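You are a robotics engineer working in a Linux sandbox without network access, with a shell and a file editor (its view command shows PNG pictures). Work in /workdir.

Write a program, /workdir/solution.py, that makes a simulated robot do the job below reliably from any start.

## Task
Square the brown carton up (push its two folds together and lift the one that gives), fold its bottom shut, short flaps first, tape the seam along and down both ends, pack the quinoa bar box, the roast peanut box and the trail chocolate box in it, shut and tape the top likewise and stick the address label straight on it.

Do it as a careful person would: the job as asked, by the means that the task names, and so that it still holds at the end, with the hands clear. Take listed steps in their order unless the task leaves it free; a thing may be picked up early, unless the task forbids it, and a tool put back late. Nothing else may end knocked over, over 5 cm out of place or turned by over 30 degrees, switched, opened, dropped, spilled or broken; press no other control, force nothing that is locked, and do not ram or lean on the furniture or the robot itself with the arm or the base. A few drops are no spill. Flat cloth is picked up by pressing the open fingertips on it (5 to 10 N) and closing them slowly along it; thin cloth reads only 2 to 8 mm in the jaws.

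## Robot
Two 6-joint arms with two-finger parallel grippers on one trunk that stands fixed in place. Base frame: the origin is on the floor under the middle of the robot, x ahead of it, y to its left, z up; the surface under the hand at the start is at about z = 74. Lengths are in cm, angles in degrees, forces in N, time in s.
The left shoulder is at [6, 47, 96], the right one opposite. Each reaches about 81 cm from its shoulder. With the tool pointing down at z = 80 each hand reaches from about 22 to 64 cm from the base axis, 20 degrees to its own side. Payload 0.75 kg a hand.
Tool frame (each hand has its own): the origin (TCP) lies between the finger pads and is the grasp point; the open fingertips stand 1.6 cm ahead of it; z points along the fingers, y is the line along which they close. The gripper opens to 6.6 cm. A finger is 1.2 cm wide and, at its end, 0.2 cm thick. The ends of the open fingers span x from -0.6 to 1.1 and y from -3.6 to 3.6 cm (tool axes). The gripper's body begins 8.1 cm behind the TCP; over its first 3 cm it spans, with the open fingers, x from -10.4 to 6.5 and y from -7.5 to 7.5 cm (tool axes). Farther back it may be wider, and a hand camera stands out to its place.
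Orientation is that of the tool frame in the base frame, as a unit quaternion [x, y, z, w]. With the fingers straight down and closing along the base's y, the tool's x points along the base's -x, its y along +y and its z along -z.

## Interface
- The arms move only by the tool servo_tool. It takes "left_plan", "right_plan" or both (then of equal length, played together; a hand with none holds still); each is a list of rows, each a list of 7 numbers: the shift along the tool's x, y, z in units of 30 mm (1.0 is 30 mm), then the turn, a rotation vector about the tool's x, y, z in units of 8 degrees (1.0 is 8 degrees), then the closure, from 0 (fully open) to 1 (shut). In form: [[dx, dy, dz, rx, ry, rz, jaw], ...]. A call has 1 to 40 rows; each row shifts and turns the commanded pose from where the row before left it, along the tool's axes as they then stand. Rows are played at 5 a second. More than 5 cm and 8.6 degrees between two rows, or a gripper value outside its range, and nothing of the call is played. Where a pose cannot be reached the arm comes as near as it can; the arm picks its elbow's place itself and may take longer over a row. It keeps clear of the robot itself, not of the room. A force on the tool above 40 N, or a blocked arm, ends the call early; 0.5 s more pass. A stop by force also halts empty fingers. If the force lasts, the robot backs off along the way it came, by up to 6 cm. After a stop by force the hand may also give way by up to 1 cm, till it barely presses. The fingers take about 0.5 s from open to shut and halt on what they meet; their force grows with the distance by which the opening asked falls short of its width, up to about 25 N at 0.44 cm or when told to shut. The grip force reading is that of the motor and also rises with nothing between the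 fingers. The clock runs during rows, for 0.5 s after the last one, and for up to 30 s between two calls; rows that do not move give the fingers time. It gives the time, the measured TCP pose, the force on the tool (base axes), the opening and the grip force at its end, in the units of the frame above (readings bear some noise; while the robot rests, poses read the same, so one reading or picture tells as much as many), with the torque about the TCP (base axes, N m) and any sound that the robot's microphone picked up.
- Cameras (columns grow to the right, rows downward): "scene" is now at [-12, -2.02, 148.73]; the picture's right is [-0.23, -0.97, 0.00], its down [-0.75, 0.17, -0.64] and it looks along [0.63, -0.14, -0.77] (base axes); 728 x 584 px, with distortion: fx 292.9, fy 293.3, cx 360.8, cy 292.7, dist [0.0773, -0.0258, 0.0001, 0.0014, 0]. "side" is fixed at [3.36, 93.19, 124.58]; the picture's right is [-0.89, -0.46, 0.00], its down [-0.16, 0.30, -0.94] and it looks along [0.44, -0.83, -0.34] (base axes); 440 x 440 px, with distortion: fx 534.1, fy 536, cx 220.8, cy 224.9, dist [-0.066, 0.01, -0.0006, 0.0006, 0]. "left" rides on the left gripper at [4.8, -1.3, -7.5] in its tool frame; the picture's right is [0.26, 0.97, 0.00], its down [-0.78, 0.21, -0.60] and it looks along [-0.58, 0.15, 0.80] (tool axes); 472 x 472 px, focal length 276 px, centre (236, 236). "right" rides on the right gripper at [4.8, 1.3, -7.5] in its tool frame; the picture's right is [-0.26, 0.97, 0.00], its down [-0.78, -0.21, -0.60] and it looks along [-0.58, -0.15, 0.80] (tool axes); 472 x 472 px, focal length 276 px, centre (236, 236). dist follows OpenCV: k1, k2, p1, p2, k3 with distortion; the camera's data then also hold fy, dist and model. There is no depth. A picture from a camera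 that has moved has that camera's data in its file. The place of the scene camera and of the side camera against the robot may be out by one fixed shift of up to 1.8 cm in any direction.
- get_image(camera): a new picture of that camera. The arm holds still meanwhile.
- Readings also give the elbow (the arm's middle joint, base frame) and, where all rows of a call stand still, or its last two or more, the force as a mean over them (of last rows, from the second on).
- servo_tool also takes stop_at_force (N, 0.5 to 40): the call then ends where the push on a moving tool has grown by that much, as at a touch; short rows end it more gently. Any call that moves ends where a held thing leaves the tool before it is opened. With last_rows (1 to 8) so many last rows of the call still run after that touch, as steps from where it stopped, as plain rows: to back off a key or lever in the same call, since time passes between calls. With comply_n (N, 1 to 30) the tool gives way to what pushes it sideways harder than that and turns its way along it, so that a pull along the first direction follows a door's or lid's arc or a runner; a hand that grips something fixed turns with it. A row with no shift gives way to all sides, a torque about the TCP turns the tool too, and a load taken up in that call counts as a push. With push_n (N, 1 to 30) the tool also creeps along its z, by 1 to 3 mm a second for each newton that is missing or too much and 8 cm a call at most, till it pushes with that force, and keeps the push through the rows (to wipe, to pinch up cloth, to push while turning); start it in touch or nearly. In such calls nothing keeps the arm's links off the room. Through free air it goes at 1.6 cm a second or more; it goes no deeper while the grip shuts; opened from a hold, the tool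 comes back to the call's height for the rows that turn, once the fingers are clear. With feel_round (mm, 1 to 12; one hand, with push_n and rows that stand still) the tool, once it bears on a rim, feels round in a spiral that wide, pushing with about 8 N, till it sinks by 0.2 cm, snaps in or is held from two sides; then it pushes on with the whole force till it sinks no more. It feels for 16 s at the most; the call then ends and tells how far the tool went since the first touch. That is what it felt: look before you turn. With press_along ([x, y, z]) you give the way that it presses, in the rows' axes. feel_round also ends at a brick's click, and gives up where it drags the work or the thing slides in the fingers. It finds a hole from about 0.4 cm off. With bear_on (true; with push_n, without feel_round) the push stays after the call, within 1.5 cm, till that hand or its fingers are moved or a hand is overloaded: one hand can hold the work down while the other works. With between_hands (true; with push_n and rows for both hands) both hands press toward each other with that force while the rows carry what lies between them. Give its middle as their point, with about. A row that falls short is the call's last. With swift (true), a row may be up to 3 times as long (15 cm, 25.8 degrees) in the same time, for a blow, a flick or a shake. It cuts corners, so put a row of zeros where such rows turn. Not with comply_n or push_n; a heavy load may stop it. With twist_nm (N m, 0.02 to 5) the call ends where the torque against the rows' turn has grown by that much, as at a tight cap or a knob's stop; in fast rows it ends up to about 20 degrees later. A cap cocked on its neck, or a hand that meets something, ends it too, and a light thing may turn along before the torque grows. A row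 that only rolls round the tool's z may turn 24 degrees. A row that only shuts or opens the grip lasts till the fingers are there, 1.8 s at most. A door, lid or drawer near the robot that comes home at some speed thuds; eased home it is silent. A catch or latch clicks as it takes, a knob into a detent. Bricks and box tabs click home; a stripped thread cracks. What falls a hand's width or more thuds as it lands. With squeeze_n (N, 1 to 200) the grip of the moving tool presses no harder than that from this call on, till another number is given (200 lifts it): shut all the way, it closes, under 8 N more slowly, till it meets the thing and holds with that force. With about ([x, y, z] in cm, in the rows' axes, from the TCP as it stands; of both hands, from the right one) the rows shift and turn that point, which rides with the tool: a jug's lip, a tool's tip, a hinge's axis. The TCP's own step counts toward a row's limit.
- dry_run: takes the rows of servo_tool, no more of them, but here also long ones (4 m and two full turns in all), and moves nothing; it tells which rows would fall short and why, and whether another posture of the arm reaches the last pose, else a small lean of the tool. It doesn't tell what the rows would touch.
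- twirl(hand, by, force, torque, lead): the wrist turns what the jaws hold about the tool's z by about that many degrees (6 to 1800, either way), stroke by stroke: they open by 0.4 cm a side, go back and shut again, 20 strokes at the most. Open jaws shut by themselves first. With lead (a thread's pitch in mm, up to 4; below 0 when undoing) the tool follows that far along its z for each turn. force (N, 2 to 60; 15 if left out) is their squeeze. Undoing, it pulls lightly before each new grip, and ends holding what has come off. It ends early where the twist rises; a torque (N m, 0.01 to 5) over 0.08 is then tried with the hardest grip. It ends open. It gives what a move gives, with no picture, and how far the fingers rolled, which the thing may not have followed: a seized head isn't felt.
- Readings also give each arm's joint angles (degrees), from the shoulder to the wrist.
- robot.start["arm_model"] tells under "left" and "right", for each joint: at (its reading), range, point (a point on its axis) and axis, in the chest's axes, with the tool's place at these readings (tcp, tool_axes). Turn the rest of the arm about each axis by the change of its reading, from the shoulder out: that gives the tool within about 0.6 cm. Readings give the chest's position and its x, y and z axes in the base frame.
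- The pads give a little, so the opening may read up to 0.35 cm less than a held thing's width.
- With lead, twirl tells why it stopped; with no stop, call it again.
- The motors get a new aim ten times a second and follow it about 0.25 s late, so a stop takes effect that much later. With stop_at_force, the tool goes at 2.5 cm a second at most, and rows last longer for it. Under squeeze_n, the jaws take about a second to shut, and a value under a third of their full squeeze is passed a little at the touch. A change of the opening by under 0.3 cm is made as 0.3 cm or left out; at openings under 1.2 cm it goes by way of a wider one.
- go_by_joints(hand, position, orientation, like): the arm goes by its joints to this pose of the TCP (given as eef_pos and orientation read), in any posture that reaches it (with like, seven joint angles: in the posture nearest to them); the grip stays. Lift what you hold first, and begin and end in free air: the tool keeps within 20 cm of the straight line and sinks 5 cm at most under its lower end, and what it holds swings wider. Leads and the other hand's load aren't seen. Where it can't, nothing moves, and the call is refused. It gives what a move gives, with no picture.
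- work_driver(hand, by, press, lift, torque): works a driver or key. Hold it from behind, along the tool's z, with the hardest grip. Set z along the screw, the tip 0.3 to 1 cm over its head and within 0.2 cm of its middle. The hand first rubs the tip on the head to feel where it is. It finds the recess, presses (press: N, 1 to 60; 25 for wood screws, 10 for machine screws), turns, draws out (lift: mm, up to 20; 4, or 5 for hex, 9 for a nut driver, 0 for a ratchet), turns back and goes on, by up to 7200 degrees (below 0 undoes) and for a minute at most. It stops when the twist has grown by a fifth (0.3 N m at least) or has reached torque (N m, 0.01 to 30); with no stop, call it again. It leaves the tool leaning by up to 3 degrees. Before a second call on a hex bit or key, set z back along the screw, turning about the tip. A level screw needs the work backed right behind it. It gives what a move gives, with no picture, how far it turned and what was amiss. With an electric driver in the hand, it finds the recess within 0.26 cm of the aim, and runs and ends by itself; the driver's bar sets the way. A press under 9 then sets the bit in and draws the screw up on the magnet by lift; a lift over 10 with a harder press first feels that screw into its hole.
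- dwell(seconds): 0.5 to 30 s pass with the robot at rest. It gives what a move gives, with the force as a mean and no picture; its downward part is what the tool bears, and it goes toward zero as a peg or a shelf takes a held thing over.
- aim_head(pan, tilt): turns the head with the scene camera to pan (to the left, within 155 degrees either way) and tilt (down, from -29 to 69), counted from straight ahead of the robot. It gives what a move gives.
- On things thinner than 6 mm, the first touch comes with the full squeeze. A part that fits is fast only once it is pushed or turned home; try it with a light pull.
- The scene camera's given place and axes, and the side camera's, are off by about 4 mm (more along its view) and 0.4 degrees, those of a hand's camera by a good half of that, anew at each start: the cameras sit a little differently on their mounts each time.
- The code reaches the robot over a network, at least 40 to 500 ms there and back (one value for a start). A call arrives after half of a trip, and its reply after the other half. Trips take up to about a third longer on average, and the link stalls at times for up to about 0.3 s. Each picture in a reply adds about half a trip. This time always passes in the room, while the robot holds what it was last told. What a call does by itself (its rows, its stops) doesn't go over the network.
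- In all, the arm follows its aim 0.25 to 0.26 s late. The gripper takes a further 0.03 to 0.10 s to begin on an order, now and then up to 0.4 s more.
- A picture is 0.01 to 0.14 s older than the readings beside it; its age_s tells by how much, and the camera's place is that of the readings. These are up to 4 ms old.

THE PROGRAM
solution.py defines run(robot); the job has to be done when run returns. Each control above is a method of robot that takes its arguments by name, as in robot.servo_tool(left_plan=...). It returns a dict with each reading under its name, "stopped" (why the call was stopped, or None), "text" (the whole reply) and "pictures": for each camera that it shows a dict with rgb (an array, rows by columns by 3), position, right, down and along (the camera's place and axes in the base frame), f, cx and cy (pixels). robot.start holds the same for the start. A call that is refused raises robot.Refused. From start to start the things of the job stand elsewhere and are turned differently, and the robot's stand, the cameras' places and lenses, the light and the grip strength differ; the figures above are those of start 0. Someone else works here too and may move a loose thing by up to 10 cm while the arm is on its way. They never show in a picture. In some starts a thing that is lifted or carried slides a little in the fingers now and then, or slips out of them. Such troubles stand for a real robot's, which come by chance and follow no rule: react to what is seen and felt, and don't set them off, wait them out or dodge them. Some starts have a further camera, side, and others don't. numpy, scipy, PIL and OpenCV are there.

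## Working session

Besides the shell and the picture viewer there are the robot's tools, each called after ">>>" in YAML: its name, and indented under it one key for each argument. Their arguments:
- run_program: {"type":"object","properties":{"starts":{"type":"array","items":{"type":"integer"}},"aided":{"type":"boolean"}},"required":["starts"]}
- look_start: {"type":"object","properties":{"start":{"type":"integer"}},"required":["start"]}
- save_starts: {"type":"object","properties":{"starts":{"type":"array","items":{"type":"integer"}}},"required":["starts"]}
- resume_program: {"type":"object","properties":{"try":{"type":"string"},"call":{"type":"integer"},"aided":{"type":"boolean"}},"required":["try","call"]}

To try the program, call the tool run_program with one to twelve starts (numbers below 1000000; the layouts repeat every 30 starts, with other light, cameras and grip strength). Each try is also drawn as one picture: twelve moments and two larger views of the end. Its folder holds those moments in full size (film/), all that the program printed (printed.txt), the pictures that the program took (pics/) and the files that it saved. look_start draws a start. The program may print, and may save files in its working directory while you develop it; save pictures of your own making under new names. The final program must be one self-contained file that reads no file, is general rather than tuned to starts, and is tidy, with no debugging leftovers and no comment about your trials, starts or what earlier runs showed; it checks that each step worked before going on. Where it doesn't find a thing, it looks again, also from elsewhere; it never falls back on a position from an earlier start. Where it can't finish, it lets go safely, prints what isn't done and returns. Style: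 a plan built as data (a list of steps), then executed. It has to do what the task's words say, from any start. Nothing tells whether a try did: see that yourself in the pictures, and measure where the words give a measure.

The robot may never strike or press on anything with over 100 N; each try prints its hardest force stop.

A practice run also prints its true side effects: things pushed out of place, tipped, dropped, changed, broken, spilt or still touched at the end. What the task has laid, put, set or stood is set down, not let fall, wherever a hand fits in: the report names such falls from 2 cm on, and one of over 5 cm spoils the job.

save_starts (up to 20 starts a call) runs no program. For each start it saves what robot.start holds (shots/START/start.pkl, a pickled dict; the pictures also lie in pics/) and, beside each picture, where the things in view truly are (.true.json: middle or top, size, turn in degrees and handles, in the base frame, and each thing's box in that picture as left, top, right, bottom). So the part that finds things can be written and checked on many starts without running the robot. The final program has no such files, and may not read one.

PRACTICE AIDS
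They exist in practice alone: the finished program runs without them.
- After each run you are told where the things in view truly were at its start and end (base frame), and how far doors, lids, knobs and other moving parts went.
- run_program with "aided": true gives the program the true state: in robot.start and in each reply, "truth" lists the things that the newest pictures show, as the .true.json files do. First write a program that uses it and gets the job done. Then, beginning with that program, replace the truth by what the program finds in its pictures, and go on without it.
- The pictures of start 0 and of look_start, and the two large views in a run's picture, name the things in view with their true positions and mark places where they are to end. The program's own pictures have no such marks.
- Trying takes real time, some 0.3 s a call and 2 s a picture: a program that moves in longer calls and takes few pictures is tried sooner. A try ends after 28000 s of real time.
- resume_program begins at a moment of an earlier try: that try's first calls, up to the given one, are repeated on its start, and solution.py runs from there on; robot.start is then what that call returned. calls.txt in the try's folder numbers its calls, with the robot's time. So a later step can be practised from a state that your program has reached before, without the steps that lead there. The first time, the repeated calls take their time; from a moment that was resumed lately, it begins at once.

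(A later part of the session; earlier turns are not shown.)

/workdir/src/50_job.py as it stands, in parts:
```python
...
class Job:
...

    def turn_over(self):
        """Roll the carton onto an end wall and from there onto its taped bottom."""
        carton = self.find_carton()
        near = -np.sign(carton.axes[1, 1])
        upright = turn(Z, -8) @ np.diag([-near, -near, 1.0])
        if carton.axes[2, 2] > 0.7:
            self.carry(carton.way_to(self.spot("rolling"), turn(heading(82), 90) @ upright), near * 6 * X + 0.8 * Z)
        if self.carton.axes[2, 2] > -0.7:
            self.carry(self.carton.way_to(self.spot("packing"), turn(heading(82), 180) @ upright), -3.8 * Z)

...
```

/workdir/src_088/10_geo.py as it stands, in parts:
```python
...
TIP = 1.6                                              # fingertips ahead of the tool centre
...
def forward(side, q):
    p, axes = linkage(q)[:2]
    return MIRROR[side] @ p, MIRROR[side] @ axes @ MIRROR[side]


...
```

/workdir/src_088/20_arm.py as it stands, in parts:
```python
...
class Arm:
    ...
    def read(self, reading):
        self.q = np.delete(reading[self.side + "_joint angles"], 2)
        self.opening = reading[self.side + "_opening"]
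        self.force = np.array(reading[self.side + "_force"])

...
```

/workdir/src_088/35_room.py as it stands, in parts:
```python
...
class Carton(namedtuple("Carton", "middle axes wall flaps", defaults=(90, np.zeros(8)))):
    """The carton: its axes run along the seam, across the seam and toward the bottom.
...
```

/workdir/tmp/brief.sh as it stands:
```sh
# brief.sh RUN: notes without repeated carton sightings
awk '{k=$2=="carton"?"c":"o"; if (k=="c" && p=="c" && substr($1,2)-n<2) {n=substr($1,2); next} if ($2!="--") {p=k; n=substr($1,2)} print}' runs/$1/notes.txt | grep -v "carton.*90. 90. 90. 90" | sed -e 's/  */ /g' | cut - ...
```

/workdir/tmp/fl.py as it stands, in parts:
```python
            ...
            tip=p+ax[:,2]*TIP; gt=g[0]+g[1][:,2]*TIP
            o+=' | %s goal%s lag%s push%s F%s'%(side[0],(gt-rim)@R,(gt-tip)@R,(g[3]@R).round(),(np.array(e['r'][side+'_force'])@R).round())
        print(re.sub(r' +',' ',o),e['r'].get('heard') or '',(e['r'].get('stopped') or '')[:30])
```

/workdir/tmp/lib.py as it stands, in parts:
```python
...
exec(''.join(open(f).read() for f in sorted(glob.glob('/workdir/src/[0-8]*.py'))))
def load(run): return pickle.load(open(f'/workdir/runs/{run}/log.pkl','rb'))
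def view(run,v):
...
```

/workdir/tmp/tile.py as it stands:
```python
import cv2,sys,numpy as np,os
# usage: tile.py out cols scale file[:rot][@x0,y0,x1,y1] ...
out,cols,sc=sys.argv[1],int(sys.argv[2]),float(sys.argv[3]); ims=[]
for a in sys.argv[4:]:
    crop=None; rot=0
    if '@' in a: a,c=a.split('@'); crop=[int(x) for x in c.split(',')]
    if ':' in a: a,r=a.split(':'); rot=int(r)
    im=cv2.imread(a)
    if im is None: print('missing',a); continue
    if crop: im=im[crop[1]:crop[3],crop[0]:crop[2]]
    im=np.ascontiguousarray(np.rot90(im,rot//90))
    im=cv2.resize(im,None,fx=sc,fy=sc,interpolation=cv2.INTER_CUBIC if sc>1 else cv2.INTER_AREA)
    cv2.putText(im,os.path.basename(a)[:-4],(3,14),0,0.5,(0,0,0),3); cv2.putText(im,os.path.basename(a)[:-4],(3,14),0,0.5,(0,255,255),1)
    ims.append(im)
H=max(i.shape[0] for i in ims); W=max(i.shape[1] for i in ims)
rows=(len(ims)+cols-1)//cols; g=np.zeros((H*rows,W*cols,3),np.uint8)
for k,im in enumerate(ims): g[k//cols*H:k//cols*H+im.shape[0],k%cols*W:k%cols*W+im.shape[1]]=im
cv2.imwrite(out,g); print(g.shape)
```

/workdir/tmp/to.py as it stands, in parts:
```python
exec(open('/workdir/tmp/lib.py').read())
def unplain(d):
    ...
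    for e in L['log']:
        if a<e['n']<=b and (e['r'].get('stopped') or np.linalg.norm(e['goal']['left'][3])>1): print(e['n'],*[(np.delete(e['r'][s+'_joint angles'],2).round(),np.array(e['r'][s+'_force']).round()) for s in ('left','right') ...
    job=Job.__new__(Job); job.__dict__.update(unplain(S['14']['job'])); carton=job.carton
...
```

```bash
cd /workdir && cat > tmp/to2.py <<'E'
exec(open('/workdir/tmp/lib.py').read())
def unplain(d):
    f = lambda v: globals()[v[0]](*map(f, v[1:])) if isinstance(v, tuple) and v and isinstance(v[0], str) and v[0][0].isupper() else {k: f(x) for k, x in v.items()} if isinstance(v, dict) else [f(x) for x in v] if isinstance(v, list) else v
    return {k: f(v) for k, v in d.items()}
np.set_printoptions(precision=1)
for run in sorted(os.listdir('/workdir/runs')):
    if run<'070': continue
    try: L=load(run); V=L['views']
    except Exception: continue
    arms=L['snaps']['end']['arms']
    vs=[v for v in V if 'turn_over' in v['step']]
    if not vs: continue
    a,b=int(vs[0]['name'][:3]),int(vs[-1]['name'][:3])
    prev=None
    for e in L['log']:
        if a<e['n']<=b and (np.linalg.norm(e['goal']['left'][3])>1 or e['r'].get('stopped')):
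            first=prev!=e['n']-1; prev=e['n']
            if e['r'].get('stopped'): print('     STOP'); continue
            nxt=[v for v in V if int(v['name'][:3])>e['n']]
            C=Carton(*nxt[0 if first else 1]['world']['carton'][1:]) if len(nxt)>1 else None
            if C is None: continue
            o='%s %d'%(run if first else ' '*len(run),e['n'])
            for side,A in zip(('left','right'),arms):
                p,ax=forward(side,np.delete(e['r'][side+'_joint angles'],2)+A['zero'])
                o+=' | tip%s z%s x%s F%s'%((p+ax[:,2]*TIP-C.middle)@C.axes,ax[:,2]@C.axes,ax[:,0]@C.axes,(np.array(e['r'][side+'_force'])@C.axes).round()) if first else ' | tip%s F%s'%((p+ax[:,2]*TIP-C.middle)@C.axes,(np.array(e['r'][side+'_force'])@C.axes).round())
            print(o[:16]+re.sub(r' +',' ',o[16:]))
E
python3 tmp/to2.py
```

```text
071_start0 318 | tip[-6.3 8.2 -2.1] z[ 0.4 -0.9 -0.2] x[-0.8 -0.4 0.5] F[ 6. 7. -3.] | tip[-6.1 -8. -1.5] z[-0.3 0.8 -0.5] x[-0.4 -0.6 -0.7] F[-0. -9. -1.]
           319 | tip[-8.3 6.9 -0.9] F[3. 3. 7.] | tip[-10.8 -7.9 -7.3] F[-0. -6. -4.]
           320 | tip[-5.9 8.2 -1.7] F[-1. 5. 1.] | tip[-6.6 -8.1 -1.6] F[-6. -7. -1.]
071_start0 325 | tip[-0. 8.3 -3.4] z[ 0.2 -0.9 0.4] x[-0.5 -0.4 -0.8] F[-1. 10. -2.] | tip[ 0.1 -8. -3.7] z[0.2 1. 0.1] x[-0.8 0.2 -0.5] F[ -1. -10. -2.]
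           326 | tip[ 2.4 4.1 -10.4] F[-0. 8. 4.] | tip[ 2.2 -12.2 -10.6] F[-0. -8. 4.]
           327 | tip[-0.2 8.2 -3.9] F[ 3. 8. -1.] | tip[ 0.2 -8.1 -3.9] F[ 2. -9. -3.]
073_start3 359 | tip[-6.1 8.2 -1.8] z[ 0.5 -0.8 -0.3] x[-0.7 -0.6 0.4] F[ 2. 7. -2.] | tip[-5.8 -8.1 -1.7] z[-0.3 0.9 -0.2] x[-0.8 -0.4 -0.4] F[ 0. -9. 0.]
           360 | tip[-8.5 7.7 1.3] F[3. 5. 2.] | tip[-10.8 -6.9 -5.9] F[ 3. -5. -3.]
           361 | tip[-6.5 8.4 0.9] F[-1. 4. 2.] | tip[-6.5 -7.8 -0.3] F[-3. -6. -3.]
073_start3 367 | tip[-0.1 8.2 -3.7] z[ 0.2 -0.9 0.4] x[-0.5 -0.4 -0.8] F[-1. 8. -2.] | tip[ 0.2 -8.1 -3.6] z[0.2 1. 0.1] x[-0.9 0.2 -0.5] F[ 3. -6. -1.]
           368 | tip[ 3.7 2.4 -10.6] F[1. 7. 3.] | tip[ 3.5 -13.8 -10.4] F[ 2. -8. -1.]
           369 | tip[-0.7 7.9 -4.4] F[ 7. 9. -9.] | tip[ 0.1 -8.1 -4.1] F[ 5. -12. -5.]
076_start1 552 | tip[-6.3 7.8 -2. ] z[ 0.4 -0.9 -0.2] x[-0.8 -0.4 0.5] F[ 5. 8. -3.] | tip[-6. -8.1 -1.4] z[-0.4 0.9 -0.2] x[-0.8 -0.4 -0.5] F[ 0. -11. -2.]
           553 | tip[-9.4 7.7 5. ] F[-2. 7. 1.] | tip[-0.6 -5.4 5.6] F[ 3. -8. 7.]
076_start1 563 | tip[-0.2 8.2 -3.4] z[ 0.2 -0.9 0.4] x[-0.5 -0.4 -0.8] F[-1. 11. -0.] | tip[-0.2 -8. -3.4] z[0.2 1. 0. ] x[-1. 0.2 -0. ] F[ 1. -13. 0.]
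           564 | tip[-0.1 8.2 -4.1] F[ 3. 10. -2.] | tip[-1.7 -7.6 -3.8] F[ 0. -11. -2.]
078_start1 552 | tip[-6.2 7.8 -2. ] z[ 0.3 -0.9 -0.2] x[-0.8 -0.4 0.5] F[ 3. 8. -2.] | tip[-5.9 -8. -1.6] z[-0.3 0.9 -0.2] x[-0.8 -0.4 -0.5] F[ 0. -10. -4.]
078_start1 554 | tip[-7.3 7.6 2.3] z[ 0.4 -0.9 -0.2] x[-0.7 -0.4 0.6] F[ 5. 8. -3.] | tip[-6. -8.1 4.1] z[-0.4 0.9 -0.2] x[-0.8 -0.5 -0.3] F[ 1. -8. -3.]
078_start1 556 | tip[-9.1 7.2 7.1] z[ 0.4 -0.9 -0.3] x[-0.3 -0.4 0.9] F[ 3. 7. -3.] | tip[-5.4 -8.1 9.7] z[-0.6 0.8 -0.1] x[-0.8 -0.6 0.1] F[ 2. -6. -3.]
078_start1 558 | tip[-9.8 7.1 9. ] z[ 0.4 -0.9 -0.3] x[ 0.1 -0.3 0.9] F[ 2. 7. -4.] | tip[-4. -7.4 11.3] z[-0.7 0.7 0.1] x[-0.6 -0.6 0.5] F[ 1. -8. 2.]
078_start1 560 | tip[-9.6 7.6 8.3] z[ 0.4 -0.9 -0.3] x[ 0.4 -0.2 0.9] F[-8. 6. 0.] | tip[-1.9 -6.2 9. ] z[-0.7 0.7 0.3] x[-0.3 -0.6 0.7] F[ 2. -9. 1.]
078_start1 562 | tip[-9.4 7.8 5.1] z[ 0.3 -0.9 -0.4] x[ 0.6 -0.1 0.8] F[-2. 6. 2.] | tip[-0.6 -5.4 5.4] z[-0.7 0.6 0.4] x[-0.1 -0.6 0.8] F[ 2. -7. 6.]
078_start1 573 | tip[ 0. 7.9 -3.9] z[ 0.2 -0.9 0.4] x[-0.5 -0.4 -0.8] F[ 0. 10. -2.] | tip[ 0.1 -8.1 -3.7] z[0.2 1. 0.1] x[-0.9 0.2 -0.5] F[ 2. -10. -1.]
078_start1 575 | tip[-2.7 8.9 -3.4] z[ 0.3 -0.9 0.3] x[-0.6 -0.4 -0.7] F[ 5. 7. -0.] | tip[-3.2 -7.1 -3.4] z[0.2 1. 0.1] x[-0.9 0.2 -0.3] F[ 4. -8. -0.]
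078_start1 577 | tip[-4.2 10.6 -2.3] z[ 0.4 -0.9 0.2] x[-0.8 -0.4 -0.4] F[ 3. 8. -1.] | tip[-4.6 -5.3 -2.2] z[ 0.2 1. -0. ] x[-1. 0.2 0.1] F[-2. -9. -2.]
078_start1 579 | tip[-3.6 12.3 -0.6] z[ 0.4 -0.9 0. ] x[-0.9 -0.4 -0.1] F[-1. 9. -3.] | tip[-4. -3.6 -0.4] z[ 0.2 1. -0.1] x[-0.9 0.2 0.4] F[-1. -8. -2.]
078_start1 581 | tip[-1. 14. 1.6] z[ 0.4 -0.9 -0.1] x[-0.9 -0.4 0.3] F[-2. 8. -2.] | tip[-1.4 -1.8 1.6] z[ 0.1 1. -0.2] x[-0.7 0.2 0.7] F[-1. -8. -2.]
078_start1 583 | tip[ 2.5 15.2 2.8] z[ 0.4 -0.9 -0.2] x[-0.8 -0.4 0.5] F[-2. 7. -3.] | tip[ 1.2 -0.7 3.1] z[ 0.1 1. -0.2] x[-0.5 0.2 0.8] F[-9. -9. -3.]
078_start1 598 | tip[ 0. 8.3 -3.6] z[ 0.3 -0.8 0.5] x[-0.4 -0.6 -0.7] F[ 1. 11. -0.] | tip[-0.1 -7.9 -3.7] z[0.2 1. 0.1] x[-0.9 0.2 -0.5] F[ 1. -12. -1.]
078_start1 600 | tip[-2.9 8.3 -3.3] z[ 0.4 -0.8 0.4] x[-0.5 -0.6 -0.6] F[ 4. 8. -0.] | tip[-2.9 -7.8 -3.9] z[0.2 1. 0.1] x[-0.9 0.2 -0.3] F[ 4. -9. -1.]
078_start1 602 | tip[-4.6 8.4 -2.6] z[ 0.5 -0.8 0.3] x[-0.7 -0.6 -0.4] F[ 0. 10. -2.] | tip[-4.6 -7.7 -3.1] z[ 0.2 1. -0. ] x[-1. 0.2 0.1] F[ 3. -10. -1.]
078_start1 604 | tip[-3.9 8.4 -1.5] z[ 0.6 -0.8 0. ] x[-0.8 -0.6 -0.1] F[ 0. 9. -3.] | tip[-4. -7.7 -2.1] z[ 0.2 1. -0.1] x[-0.9 0.2 0.4] F[ -3. -11. -3.]
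078_start1 606 | tip[-1.2 8.5 0.1] z[ 0.6 -0.8 -0.2] x[-0.8 -0.6 0.2] F[-1. 9. -3.] | tip[-1.2 -7.7 -0.8] z[ 0.1 1. -0.1] x[-0.7 0.2 0.7] F[-1. -9. -2.]
078_start1 608 | tip[1.6 8.2 1.1] z[ 0.5 -0.8 -0.3] x[-0.7 -0.6 0.4] F[-7. 9. -3.] | tip[ 2. -7.8 0.4] z[ 0.1 1. -0.1] x[-0.5 0.2 0.8] F[ -4. -13. -3.]
081_start6 554 | tip[ 6.2 -8.5 0.4] z[-0.4 0.9 -0.2] x[0.8 0.4 0.5] F[ -2. -12. -2.] | tip[5.8 8.1 0.9] z[ 0.3 -0.8 -0.5] x[ 0.4 0.6 -0.7] F[-1. 13. -2.]
           555 | tip[ 6.3 -8.3 0.4] F[ 2. -7. 1.] | tip[7.1 8.2 0.6] F[ 7. 11. -5.]
081_start6 561 | tip[-0.1 -8.5 -3.5] z[-0.2 0.9 0.4] x[ 0.5 0.4 -0.8] F[ 0. -13. -3.] | tip[ 0. 8.1 -3.6] z[-0.2 -1. 0.1] x[ 0.9 -0.2 -0.5] F[ 0. 11. -1.]
           562 | tip[ 1.2 -8.2 -4.6] F[ -4. -12. -9.] | tip[ 0.6 8.2 -4. ] F[-2. 15. -4.]
087_start13 467 | tip[ 6.3 -8. 0.3] z[-0.4 0.9 -0.2] x[0.8 0.4 0.5] F[ -4. -10. -2.] | tip[5.9 8. 0.9] z[ 0.3 -0.9 -0.2] x[ 0.8 0.4 -0.5] F[-0. 11. -0.]
            468 | tip[ 5.7 -10.5 5.3] F[ 6. -6. 2.] | tip[-3.3 2.6 5.3] F[-2. 8. 2.]
087_start13 474 | tip[-0.1 -8.3 -3.7] z[-0.3 0.8 0.5] x[ 0.4 0.6 -0.7] F[ -0. -12. -3.] | tip[-0.1 8. -3.8] z[-0.2 -1. 0.1] x[ 0.8 -0.2 -0.5] F[ 2. 9. -1.]
            475 | tip[ 1.3 -8.2 -4.6] F[ -3. -11. -9.] | tip[ 0.2 7.9 -4. ] F[-3. 14. -5.]
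088_start14 282 | tip[ 6. -8.8 0.2] z[-0.5 0.8 -0.3] x[0.7 0.6 0.4] F[ -2. -11. -3.] | tip[5.9 7.9 0.6] z[ 0.4 -0.9 -0.2] x[ 0.8 0.4 -0.5] F[-0. 13. -0.]
            283 | tip[ 5.9 -8.6 -0.5] F[ 2. -10. 0.] | tip[6.1 8.1 0.3] F[ 2. 11. -3.]
088_start14 289 | tip[ 0.3 -8.2 -3.3] z[-0.2 1. 0. ] x[-1. -0.2 -0. ] F[ 1. -12. -4.] | tip[-0.1 8.1 -3.9] z[-0.2 -1. 0.1] x[ 0.8 -0.2 -0.5] F[-1. 12. -3.]
            290 | tip[-0.4 -7.8 -3.7] F[ -3. -10. -2.] | tip[ 0.2 8.5 -4.1] F[-1. 12. -3.]
088_start15 285 | tip[ 6.1 -8. 0.3] z[-0.4 0.9 -0.2] x[0.8 0.4 0.5] F[-6. -9. -3.] | tip[5.9 8.1 1. ] z[ 0.2 -0.9 -0.3] x[ 0.5 0.4 -0.8] F[ 0. 9. -3.]
            286 | tip[ 6.2 -8.4 0.5] F[ 0. -8. 0.] | tip[7.3 7.7 1.2] F[ 7. 10. -4.]
088_start15 291 | tip[ 0.2 -8.3 -3.6] z[-0.3 0.8 0.5] x[ 0.4 0.6 -0.7] F[ 1. -10. -2.] | tip[-0.1 8.1 -3.5] z[-0.2 -1. 0.1] x[ 0.9 -0.2 -0.5] F[-1. 10. -2.]
            292 | tip[ 1.1 -8.3 -4.3] F[-0. -9. -5.] | tip[ 0. 7.9 -4. ] F[-3. 14. -3.]
089_start16 302 | tip[ 5.8 -8.7 0.6] z[-0.5 0.8 -0.3] x[0.7 0.6 0.4] F[ -5. -10. -3.] | tip[5.9 8.1 0.7] z[ 0.3 -0.9 -0.2] x[ 0.8 0.4 -0.5] F[ 0. 12. -0.]
            303 | tip[ 6.6 -9. -0.6] F[ 1. -11. -1.] | tip[6.4 7.8 0.7] F[ 1. 11. -3.]
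089_start16 309 | tip[ 0. -8.7 -3.3] z[-0. 0.8 0.6] x[-0. 0.6 -0.8] F[ 2. -12. -3.] | tip[-0. 8.2 -3.3] z[-0.2 -1. 0.1] x[ 0.8 -0.2 -0.5] F[-0. 12. -0.]
            310 | tip[ 1.3 -8.5 -4.3] F[ -3. -11. -6.] | tip[ 0.3 8.2 -4. ] F[-3. 15. -3.]
089_start17 334 | tip[ 6. -8.1 0.6] z[-0.2 0.9 -0.4] x[0.5 0.4 0.8] F[-4. -9. -2.] | tip[5.9 8. 1. ] z[ 0.3 -0.8 -0.5] x[ 0.4 0.6 -0.7] F[ 0. 11. -2.]
     STOP
089_start17 344 | tip[ 6.1 -7.8 0.9] z[ 0. 1. -0.2] x[-0. -0.2 -1. ] F[ 5. -9. 1.] | tip[5.8 7.9 1. ] z[ 0.2 -1. 0. ] x[ 1. 0.2 -0. ] F[ 1. 10. -1.]
            345 | tip[ 6.5 -6.9 3.7] F[ 2. -11. -2.] | tip[6.5 8.5 0.8] F[ 2. 10. -4.]
089_start17 351 | tip[-0. -8.1 -3.5] z[-0.4 0.9 0.2] x[ 0.8 0.4 -0.5] F[ -1. -10. -1.] | tip[-0.2 8. -3.5] z[-0.2 -1. 0.1] x[ 0.8 -0.2 -0.5] F[ 1. 10. -1.]
            352 | tip[-0.3 -7.9 -4.2] F[ -2. -11. -4.] | tip[-0.2 8.2 -3.6] F[-2. 11. -2.]
089_start18 293 | tip[ 5.6 -8.3 0.7] z[-0.2 0.9 -0.4] x[-0.5 -0.4 -0.8] F[ -4. -10. -2.] | tip[6. 8. 0.8] z[ 0.3 -0.8 -0.5] x[ 0.4 0.6 -0.7] F[-0. 10. -3.]
     STOP
089_start18 303 | tip[ 5.3 -8.7 0.7] z[-0.2 1. 0.1] x[ 0.8 0.2 -0.5] F[ 3. -12. 2.] | tip[5.8 7.9 0.8] z[ 0.2 -0.9 -0.4] x[ 0.5 0.4 -0.8] F[ 3. 12. 0.]
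            304 | tip[ 6.3 -8.2 1.6] F[ 3. -13. -5.] | tip[6.6 8.5 1.3] F[ 8. 11. -3.]
089_start18 309 | tip[ 0.2 -8.9 -2.9] z[-0.5 0.8 0.3] x[ 0.7 0.6 -0.4] F[ 1. -14. -2.] | tip[-0.1 8.3 -3.3] z[-0.2 -1. 0.1] x[ 0.8 -0.2 -0.5] F[-2. 14. -2.]
            310 | tip[ 0.4 -8.8 -3.8] F[ -4. -14. -1.] | tip[ 0.7 8.3 -3.8] F[-2. 14. -4.]
089_start19 308 | tip[ 6. -8.1 0.3] z[-0.2 0.9 -0.4] x[-0.5 -0.4 -0.8] F[ -6. -11. -2.] | tip[5.7 8. 0.9] z[ 0.3 -0.8 -0.5] x[ 0.4 0.6 -0.7] F[-1. 10. -3.]
     STOP
089_start19 318 | tip[ 5.8 -8.2 0.7] z[-0. 1. -0.2] x[ 0. -0.2 -1. ] F[ 6. -12. 1.] | tip[5.8 7.7 0.8] z[ 0.2 -0.9 -0.4] x[ 0.5 0.4 -0.8] F[ 0. 13. 0.]
            319 | tip[ 6.3 -7.3 4. ] F[ 4. -12. -4.] | tip[6.6 8.6 2.5] F[ 4. 11. -5.]
089_start19 325 | tip[ 0.2 -8.2 -3.4] z[0. 1. 0.2] x[ 0. 0.2 -1. ] F[ 0. -12. -1.] | tip[-0.1 8.1 -3.6] z[-0.2 -1. 0.1] x[ 0.8 -0.2 -0.5] F[ 1. 12. -2.]
     STOP
089_start20 303 | tip[ 6.2 -8.2 0. ] z[-0.4 0.9 -0. ] x[0.9 0.4 0. ] F[ -6. -10. -3.] | tip[6. 8. 0.8] z[ 0.4 -0.9 -0.2] x[ 0.8 0.4 -0.5] F[ 0. 12. -1.]
            304 | tip[ 6. -8.3 0.1] F[ 1. -9. 0.] | tip[6.4 7.8 0.9] F[ 2. 10. -3.]
089_start20 309 | tip[-0.1 -8.5 -3.6] z[-0.3 0.8 0.5] x[ 0.4 0.6 -0.7] F[ 1. -12. -3.] | tip[-0. 8. -3.6] z[-0.2 -1. 0.1] x[ 0.9 -0.2 -0.5] F[-1. 12. -2.]
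            310 | tip[ 1.2 -8.4 -4.2] F[ -3. -11. -5.] | tip[ 0.4 8. -4.1] F[-4. 15. -4.]
089_start21 294 | tip[ 6.3 -8.2 0.3] z[-0.4 0.9 -0.2] x[0.8 0.4 0.5] F[-4. -9. -2.] | tip[5.6 7.9 0.9] z[ 0.3 -0.9 -0.2] x[ 0.8 0.4 -0.5] F[-0. 11. -1.]
            295 | tip[ 6.1 -8.4 -0.3] F[ 2. -9. 1.] | tip[6.2 7.8 0.7] F[ 2. 9. -3.]
089_start21 300 | tip[-0. -8.5 -3.7] z[-0.3 0.8 0.5] x[ 0.4 0.6 -0.7] F[ 0. -11. -2.] | tip[ 0.1 8. -3.7] z[-0.2 -1. 0.1] x[ 0.9 -0.2 -0.5] F[ 1. 12. -2.]
            301 | tip[ 1. -8.4 -4.1] F[ -4. -11. -5.] | tip[ 0.3 7.9 -3.9] F[-4. 13. -2.]
```

```bash
cd /workdir && for s in 17 18 19; do echo $s; sed -n '/-- 14/,/-- 15/p' runs/089_start$s/notes.txt | grep "carton \[" | cut -c1-100; done; python3 tmp/to.py 081_start6 088_start15 | sed 's/array//g' | grep -A7 "^right"; sh tmp/brief.sh 089_start17 130 | sed -n '/-- 5/,/-- 6/p'; grep -n "^29[345] " runs/089_start18/calls.txt | cut -c1-250
```

```text
17
#332 carton [ 37.5 -13.8  86.5] yaw 140 wall 87 q 0.50 [90. 90. 90. 90.] 
#342 carton [ 39.7 -13.3  86.5] yaw 153 wall 88 q 0.46 [90. 90. 90. 90.] 
#349 carton [36.9 -8.4 85.4] yaw -86 wall 90 q 0.54 [] 
#356 carton [35.6 -1.1 79.4] yaw -7 wall 90 q 0.43 [-0.  2.  6. -4.] 
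18
#290 carton [ 37.  -14.   86.5] yaw 138 wall 90 q 0.51 [90. 90. 90. 90.] 
#301 carton [ 35.8 -16.9  86.5] yaw 155 wall 90 q 0.52 [90. 90. 90. 90.] 
#307 carton [38.  -8.7 85.4] yaw -99 wall 90 q 0.55 [] 
#314 carton [34.5 -1.4 79.3] yaw -9 wall 89 q 0.47 [ 4.  2.  3. -2.] 
19
#305 carton [ 37.5 -13.7  86.5] yaw 138 wall 88 q 0.49 [90. 90. 90. 90.] 
#316 carton [ 37.2 -13.5  86.5] yaw 150 wall 88 q 0.44 [90. 90. 90. 90.] 
#322 carton [36.5 -8.2 85.4] yaw -92 wall 90 q 0.48 [] 
#334 carton [35.  -4.5 79.4] yaw -7 wall 88 q 0.46 [ 4. -6.  4. -2.] 
right [ 0.3 -0.8 -0.5]
[[  39.   39.   31.   25.   20.   17.   15.   14.   14.   15.   15.]
 [   3.   -1.   -6.   -5.   -0.    7.   15.   25.   35.   47.   49.]
 [ 153.  153.  147.  140.  133.  127.  121.  115.  108.  100.   99.]
 [ 140.  136.  104.   90.   84.   83.   84.   86.   89.   92.   92.]
 [  39.   36.   41.   53.   65.   76.   85.   94.  102.  109.  109.]
 [-127. -122.  -87.  -67.  -57.  -49.  -44.  -40.  -35.  -30.  -32.]]
===== 088_start15
--
right [ 0.2 -0.9 -0.3]
[[  39.   39.   32.   27.   22.   19.   16.   15.   14.   14.   14.]
 [  15.   11.    4.    2.    5.   10.   16.   25.   34.   45.   47.]
 [ 148.  148.  144.  138.  132.  125.  119.  113.  106.   99.   98.]
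 [ 151.  150.  127.  109.   99.   94.   93.   94.   95.   98.   97.]
 [  54.   51.   46.   51.   59.   68.   77.   85.   92.   99.   99.]
 [-139. -137. -108.  -84.  -67.  -55.  -46.  -39.  -32.  -25.  -27.]]
#77 -- 5 square the carton up
#78 carton [ 48.6 -33.5 74.6] yaw -105 wall 2 q 0.47 [] 
#87 carton [ 37.3 -26.2 74.5] yaw -104 wall 1 q 0.53 [] 
#96 carton [ 37.4 -26.2 74.5] yaw -104 wall 1 q 0.52 [] 
#105 carton [ 37.4 -26.1 74.5] yaw -104 wall 1 q 0.51 [] 
#114 carton [ 37. -27. 74.5] yaw -101 wall 1 q 0.54 [] 
#122 TROUBLE the flat carton could not be moved into place [('dev', 'steps(job, int(FROM) if SNAP else 0)'), ('steps', 't = carry_
#129 carton [ 35.7 -25.4 74.5] yaw -90 wall 1 q 0.56 [] 
#135 hold L lag[0.3 0. 0.2] F[-0. 4. 7.] R lag[ 0.4 0. -0.2] F[ 1. -6. 1.] 
#140 carton [ 35.5 -22.7 77.2] yaw -90 wall 22 q 0.54 [] 
#144 hold L lag[-0.2 0.1 -0.2] F[0. 6. 1.] R lag[-0.2 0.3 -0.1] F[-3. -7. 19.] 
#148 hold L lag[ 0.2 -0. 0. ] F[ 3. -2. -3.] R lag[-0.1 0.1 -0.2] F[-6. -6. 11.] 
#152 carton [ 35.3 -13.7 81.8] yaw -90 wall 90 q 0.53 [] 
#152 -- 6 stand it bottom up
293:293 800.5 s servo_tool
294:294 806.1 s servo_tool
295:295 806.3 s get_image
```

```bash
cd /workdir && cat > tmp/raw.py <<'E'
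exec(open('/workdir/tmp/lib.py').read())
run,a,b=sys.argv[1],int(sys.argv[2]),int(sys.argv[3])
L=load(run); arms=L['snaps']['end']['arms']
for e in L['log']:
    if a<=e['n']<=b:
        o='%d'%e['n']
        for side,A in zip(('left','right'),arms):
            q=np.delete(e['r'][side+'_joint angles'],2); p,ax=forward(side,q+A['zero']); g=e['goal'][side]
            tip=p+ax[:,2]*TIP; gt=g[0]+g[1][:,2]*TIP
            o+=' | %s goal%s lag%s push%s F%s'%(side[0],gt,gt-tip,g[3].round(),np.array(e['r'][side+'_force']).round())
        print(re.sub(r' +',' ',o),e['r'].get('heard') or '',(e['r'].get('stopped') or '')[:30])
E
python3 tmp/raw.py 089_start17 79 96; python3 tmp/raw.py 089_start17 115 121; R=runs/089_start17; python3 tmp/tile.py tmp/t.png 4 1.3 $(for n in 078s 087s 114s 129s; do echo $R/$n.png@250,200,560,420; done)
```

```text
79 | l goal[ 30. 44. 102.4] lag[-0. 0. -0.3] push[0. 0. 0.] F[ 3. -0. 0.] | r goal[ 48.5 -34. 77.2] lag[ 0.2 0.1 -0.1] push[0. 0. 0.] F[0. 1. 2.]  
80 | l goal[ 30. 44. 102.4] lag[-0. 0. -0.3] push[0. 0. 0.] F[2. 0. 1.] | r goal[ 48.5 -34. 75.2] lag[-0.1 -0.2 -0.1] push[ 0. 0. -6.] F[ 2. 1. 16.]  
81 | l goal[ 30. 44. 102.4] lag[-0. 0. -0.3] push[0. 0. 0.] F[ 2. -1. 0.] | r goal[ 44.7 -31.7 75.2] lag[-0.4 0.3 -0.2] push[ 0. 0. -6.] F[6. 1. 5.]  
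82 | l goal[ 30. 44. 102.4] lag[-0. 0. -0.3] push[0. 0. 0.] F[ 3. -0. 0.] | r goal[ 39.6 -28.4 75.2] lag[-0.1 0.2 -0.2] push[ 0. 0. -6.] F[6. 0. 4.]  
83 | l goal[ 30. 44. 102.4] lag[-0. 0. -0.3] push[0. 0. 0.] F[ 3. -1. 0.] | r goal[ 35.8 -25.8 75.2] lag[-0.2 0.2 -0.2] push[ 0. 0. -6.] F[5. 0. 4.]  
84 | l goal[ 30. 44. 102.4] lag[-0. 0. -0.3] push[0. 0. 0.] F[ 1. -0. 1.] | r goal[ 35.8 -25.8 75.2] lag[-0. 0.1 -0.1] push[ 0. 0. -6.] F[ 5. -1. 4.]  
85 | l goal[ 30. 44. 102.4] lag[-0. 0. -0.3] push[0. 0. 0.] F[ 3. -1. 1.] | r goal[ 35.8 -25.8 80.2] lag[-0.2 -0.2 -0.2] push[0. 0. 0.] F[ 0. 1. -3.]  
86 | l goal[ 30. 44. 102.4] lag[-0. 0. -0.3] push[0. 0. 0.] F[ 2. -0. 1.] | r goal[ 30. -62. 102.4] lag[ 0. -0. 0.] push[0. 0. 0.] F[-2. 3. -2.]  
88 | l goal[ 41.4 -10.2 77.2] lag[ 0.2 0.2 -0.2] push[0. 0. 0.] F[-2. 3. 2.] | r goal[ 34.7 -36.3 77.2] lag[ 0. -0.1 -0.1] push[0. 0. 0.] F[1. 0. 2.]  
89 | l goal[ 41.4 -10.2 75.2] lag[ 0.1 0.1 -0.1] push[ 0. 0. -6.] F[ 0. -2. 13.] | r goal[ 34.7 -36.3 75.2] lag[-0. 0.1 -0.1] push[ 0. 0. -6.] F[-1. -1. 18.]  
90 | l goal[39.7 -9.7 75.2] lag[-0.9 -0.4 -0.2] push[ 0. 0. -6.] F[ 6. -5. 4.] | r goal[ 35. -36.3 75.2] lag[-0.1 0.1 -0.2] push[ 0. 0. -6.] F[-7. -3. 16.]  
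91 | l goal[37.4 -9.2 75.2] lag[-1.5 -0.8 -0.1] push[ 0. 0. -6.] F[ 8. -3. 4.] | r goal[ 35.4 -36.1 75.2] lag[ 0. 0.3 -0.2] push[ 0. 0. -6.] F[-6. -5. 17.]  
92 | l goal[35.8 -8.8 75.2] lag[-1. -0.6 -0. ] push[ 0. 0. -6.] F[ 7. -2. 4.] | r goal[ 35.8 -35.8 75.2] lag[ 0.1 0.6 -0.1] push[ 0. 0. -6.] F[ -9. -10. 20.]  
93 | l goal[35.8 -8.8 75.2] lag[-0.9 -0.6 -0.1] push[ 0. 0. -6.] F[6. 1. 6.] | r goal[ 35.8 -35.8 75.2] lag[ 0.1 0.6 -0.1] push[ 0. 0. -6.] F[-10. -12. 23.]  
94 | l goal[35.8 -8.8 80.2] lag[ 0.2 -0.2 0.4] push[0. 0. 0.] F[ 2. -3. -3.] | r goal[ 35.8 -35.8 80.2] lag[-0.3 0. -0.2] push[0. 0. 0.] F[ 0. 0. -3.]  
95 | l goal[ 30. 44. 102.4] lag[ 0.2 -0.1 -0.2] push[0. 0. 0.] F[ 1. -0. -2.] | r goal[ 30. -62. 102.4] lag[ 0.2 -0.1 0.1] push[0. 0. 0.] F[-2. 1. -2.]  
115 | l goal[ 40.1 -10.8 77.2] lag[ 0.2 -0.1 0.3] push[0. 0. 0.] F[-3. 3. 2.] | r goal[ 35.1 -37.3 77.2] lag[-0. 0.2 0.1] push[0. 0. 0.] F[0. 0. 1.]  
116 | l goal[ 40.1 -10.8 75.2] lag[-0.2 0.1 -0.1] push[ 0. 0. -6.] F[ 1. -2. 11.] | r goal[ 35.1 -37.3 75.2] lag[-0.1 -0. -0.1] push[ 0. 0. -6.] F[ 1. -1. 20.]  
117 | l goal[ 38.8 -10.2 75.2] lag[-0.1 0. -0.1] push[ 0. 0. -6.] F[ 4. -5. 4.] | r goal[ 35.3 -37. 75.2] lag[-0.4 0.1 -0.1] push[ 0. 0. -6.] F[-1. -2. 10.]  
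118 | l goal[37. -9.4 75.2] lag[-0. 0.1 -0.2] push[ 0. 0. -6.] F[ 4. -6. 4.] | r goal[ 35.6 -36.3 75.2] lag[-0.2 0.1 -0.2] push[ 0. 0. -6.] F[ 2. -2. 10.]  
119 | l goal[35.8 -8.8 75.2] lag[-0. -0. -0.2] push[ 0. 0. -6.] F[ 3. -6. 4.] | r goal[ 35.8 -35.8 75.2] lag[-0.1 0.1 -0.2] push[ 0. 0. -6.] F[ 0. -2. 10.]  
120 | l goal[35.8 -8.8 75.2] lag[ 0.1 0. -0.2] push[ 0. 0. -6.] F[ 3. -5. 3.] | r goal[ 35.8 -35.8 75.2] lag[-0. 0.1 -0.1] push[ 0. 0. -6.] F[-0. -2. 10.]  
121 | l goal[35.8 -8.8 80.2] lag[ 0.4 -0.1 0.5] push[0. 0. 0.] F[ 3. -3. -3.] | r goal[ 35.8 -35.8 80.2] lag[-0.3 -0.1 -0.3] push[0. 0. 0.] F[-1. 0. -2.]  
(286, 1612, 3)
```

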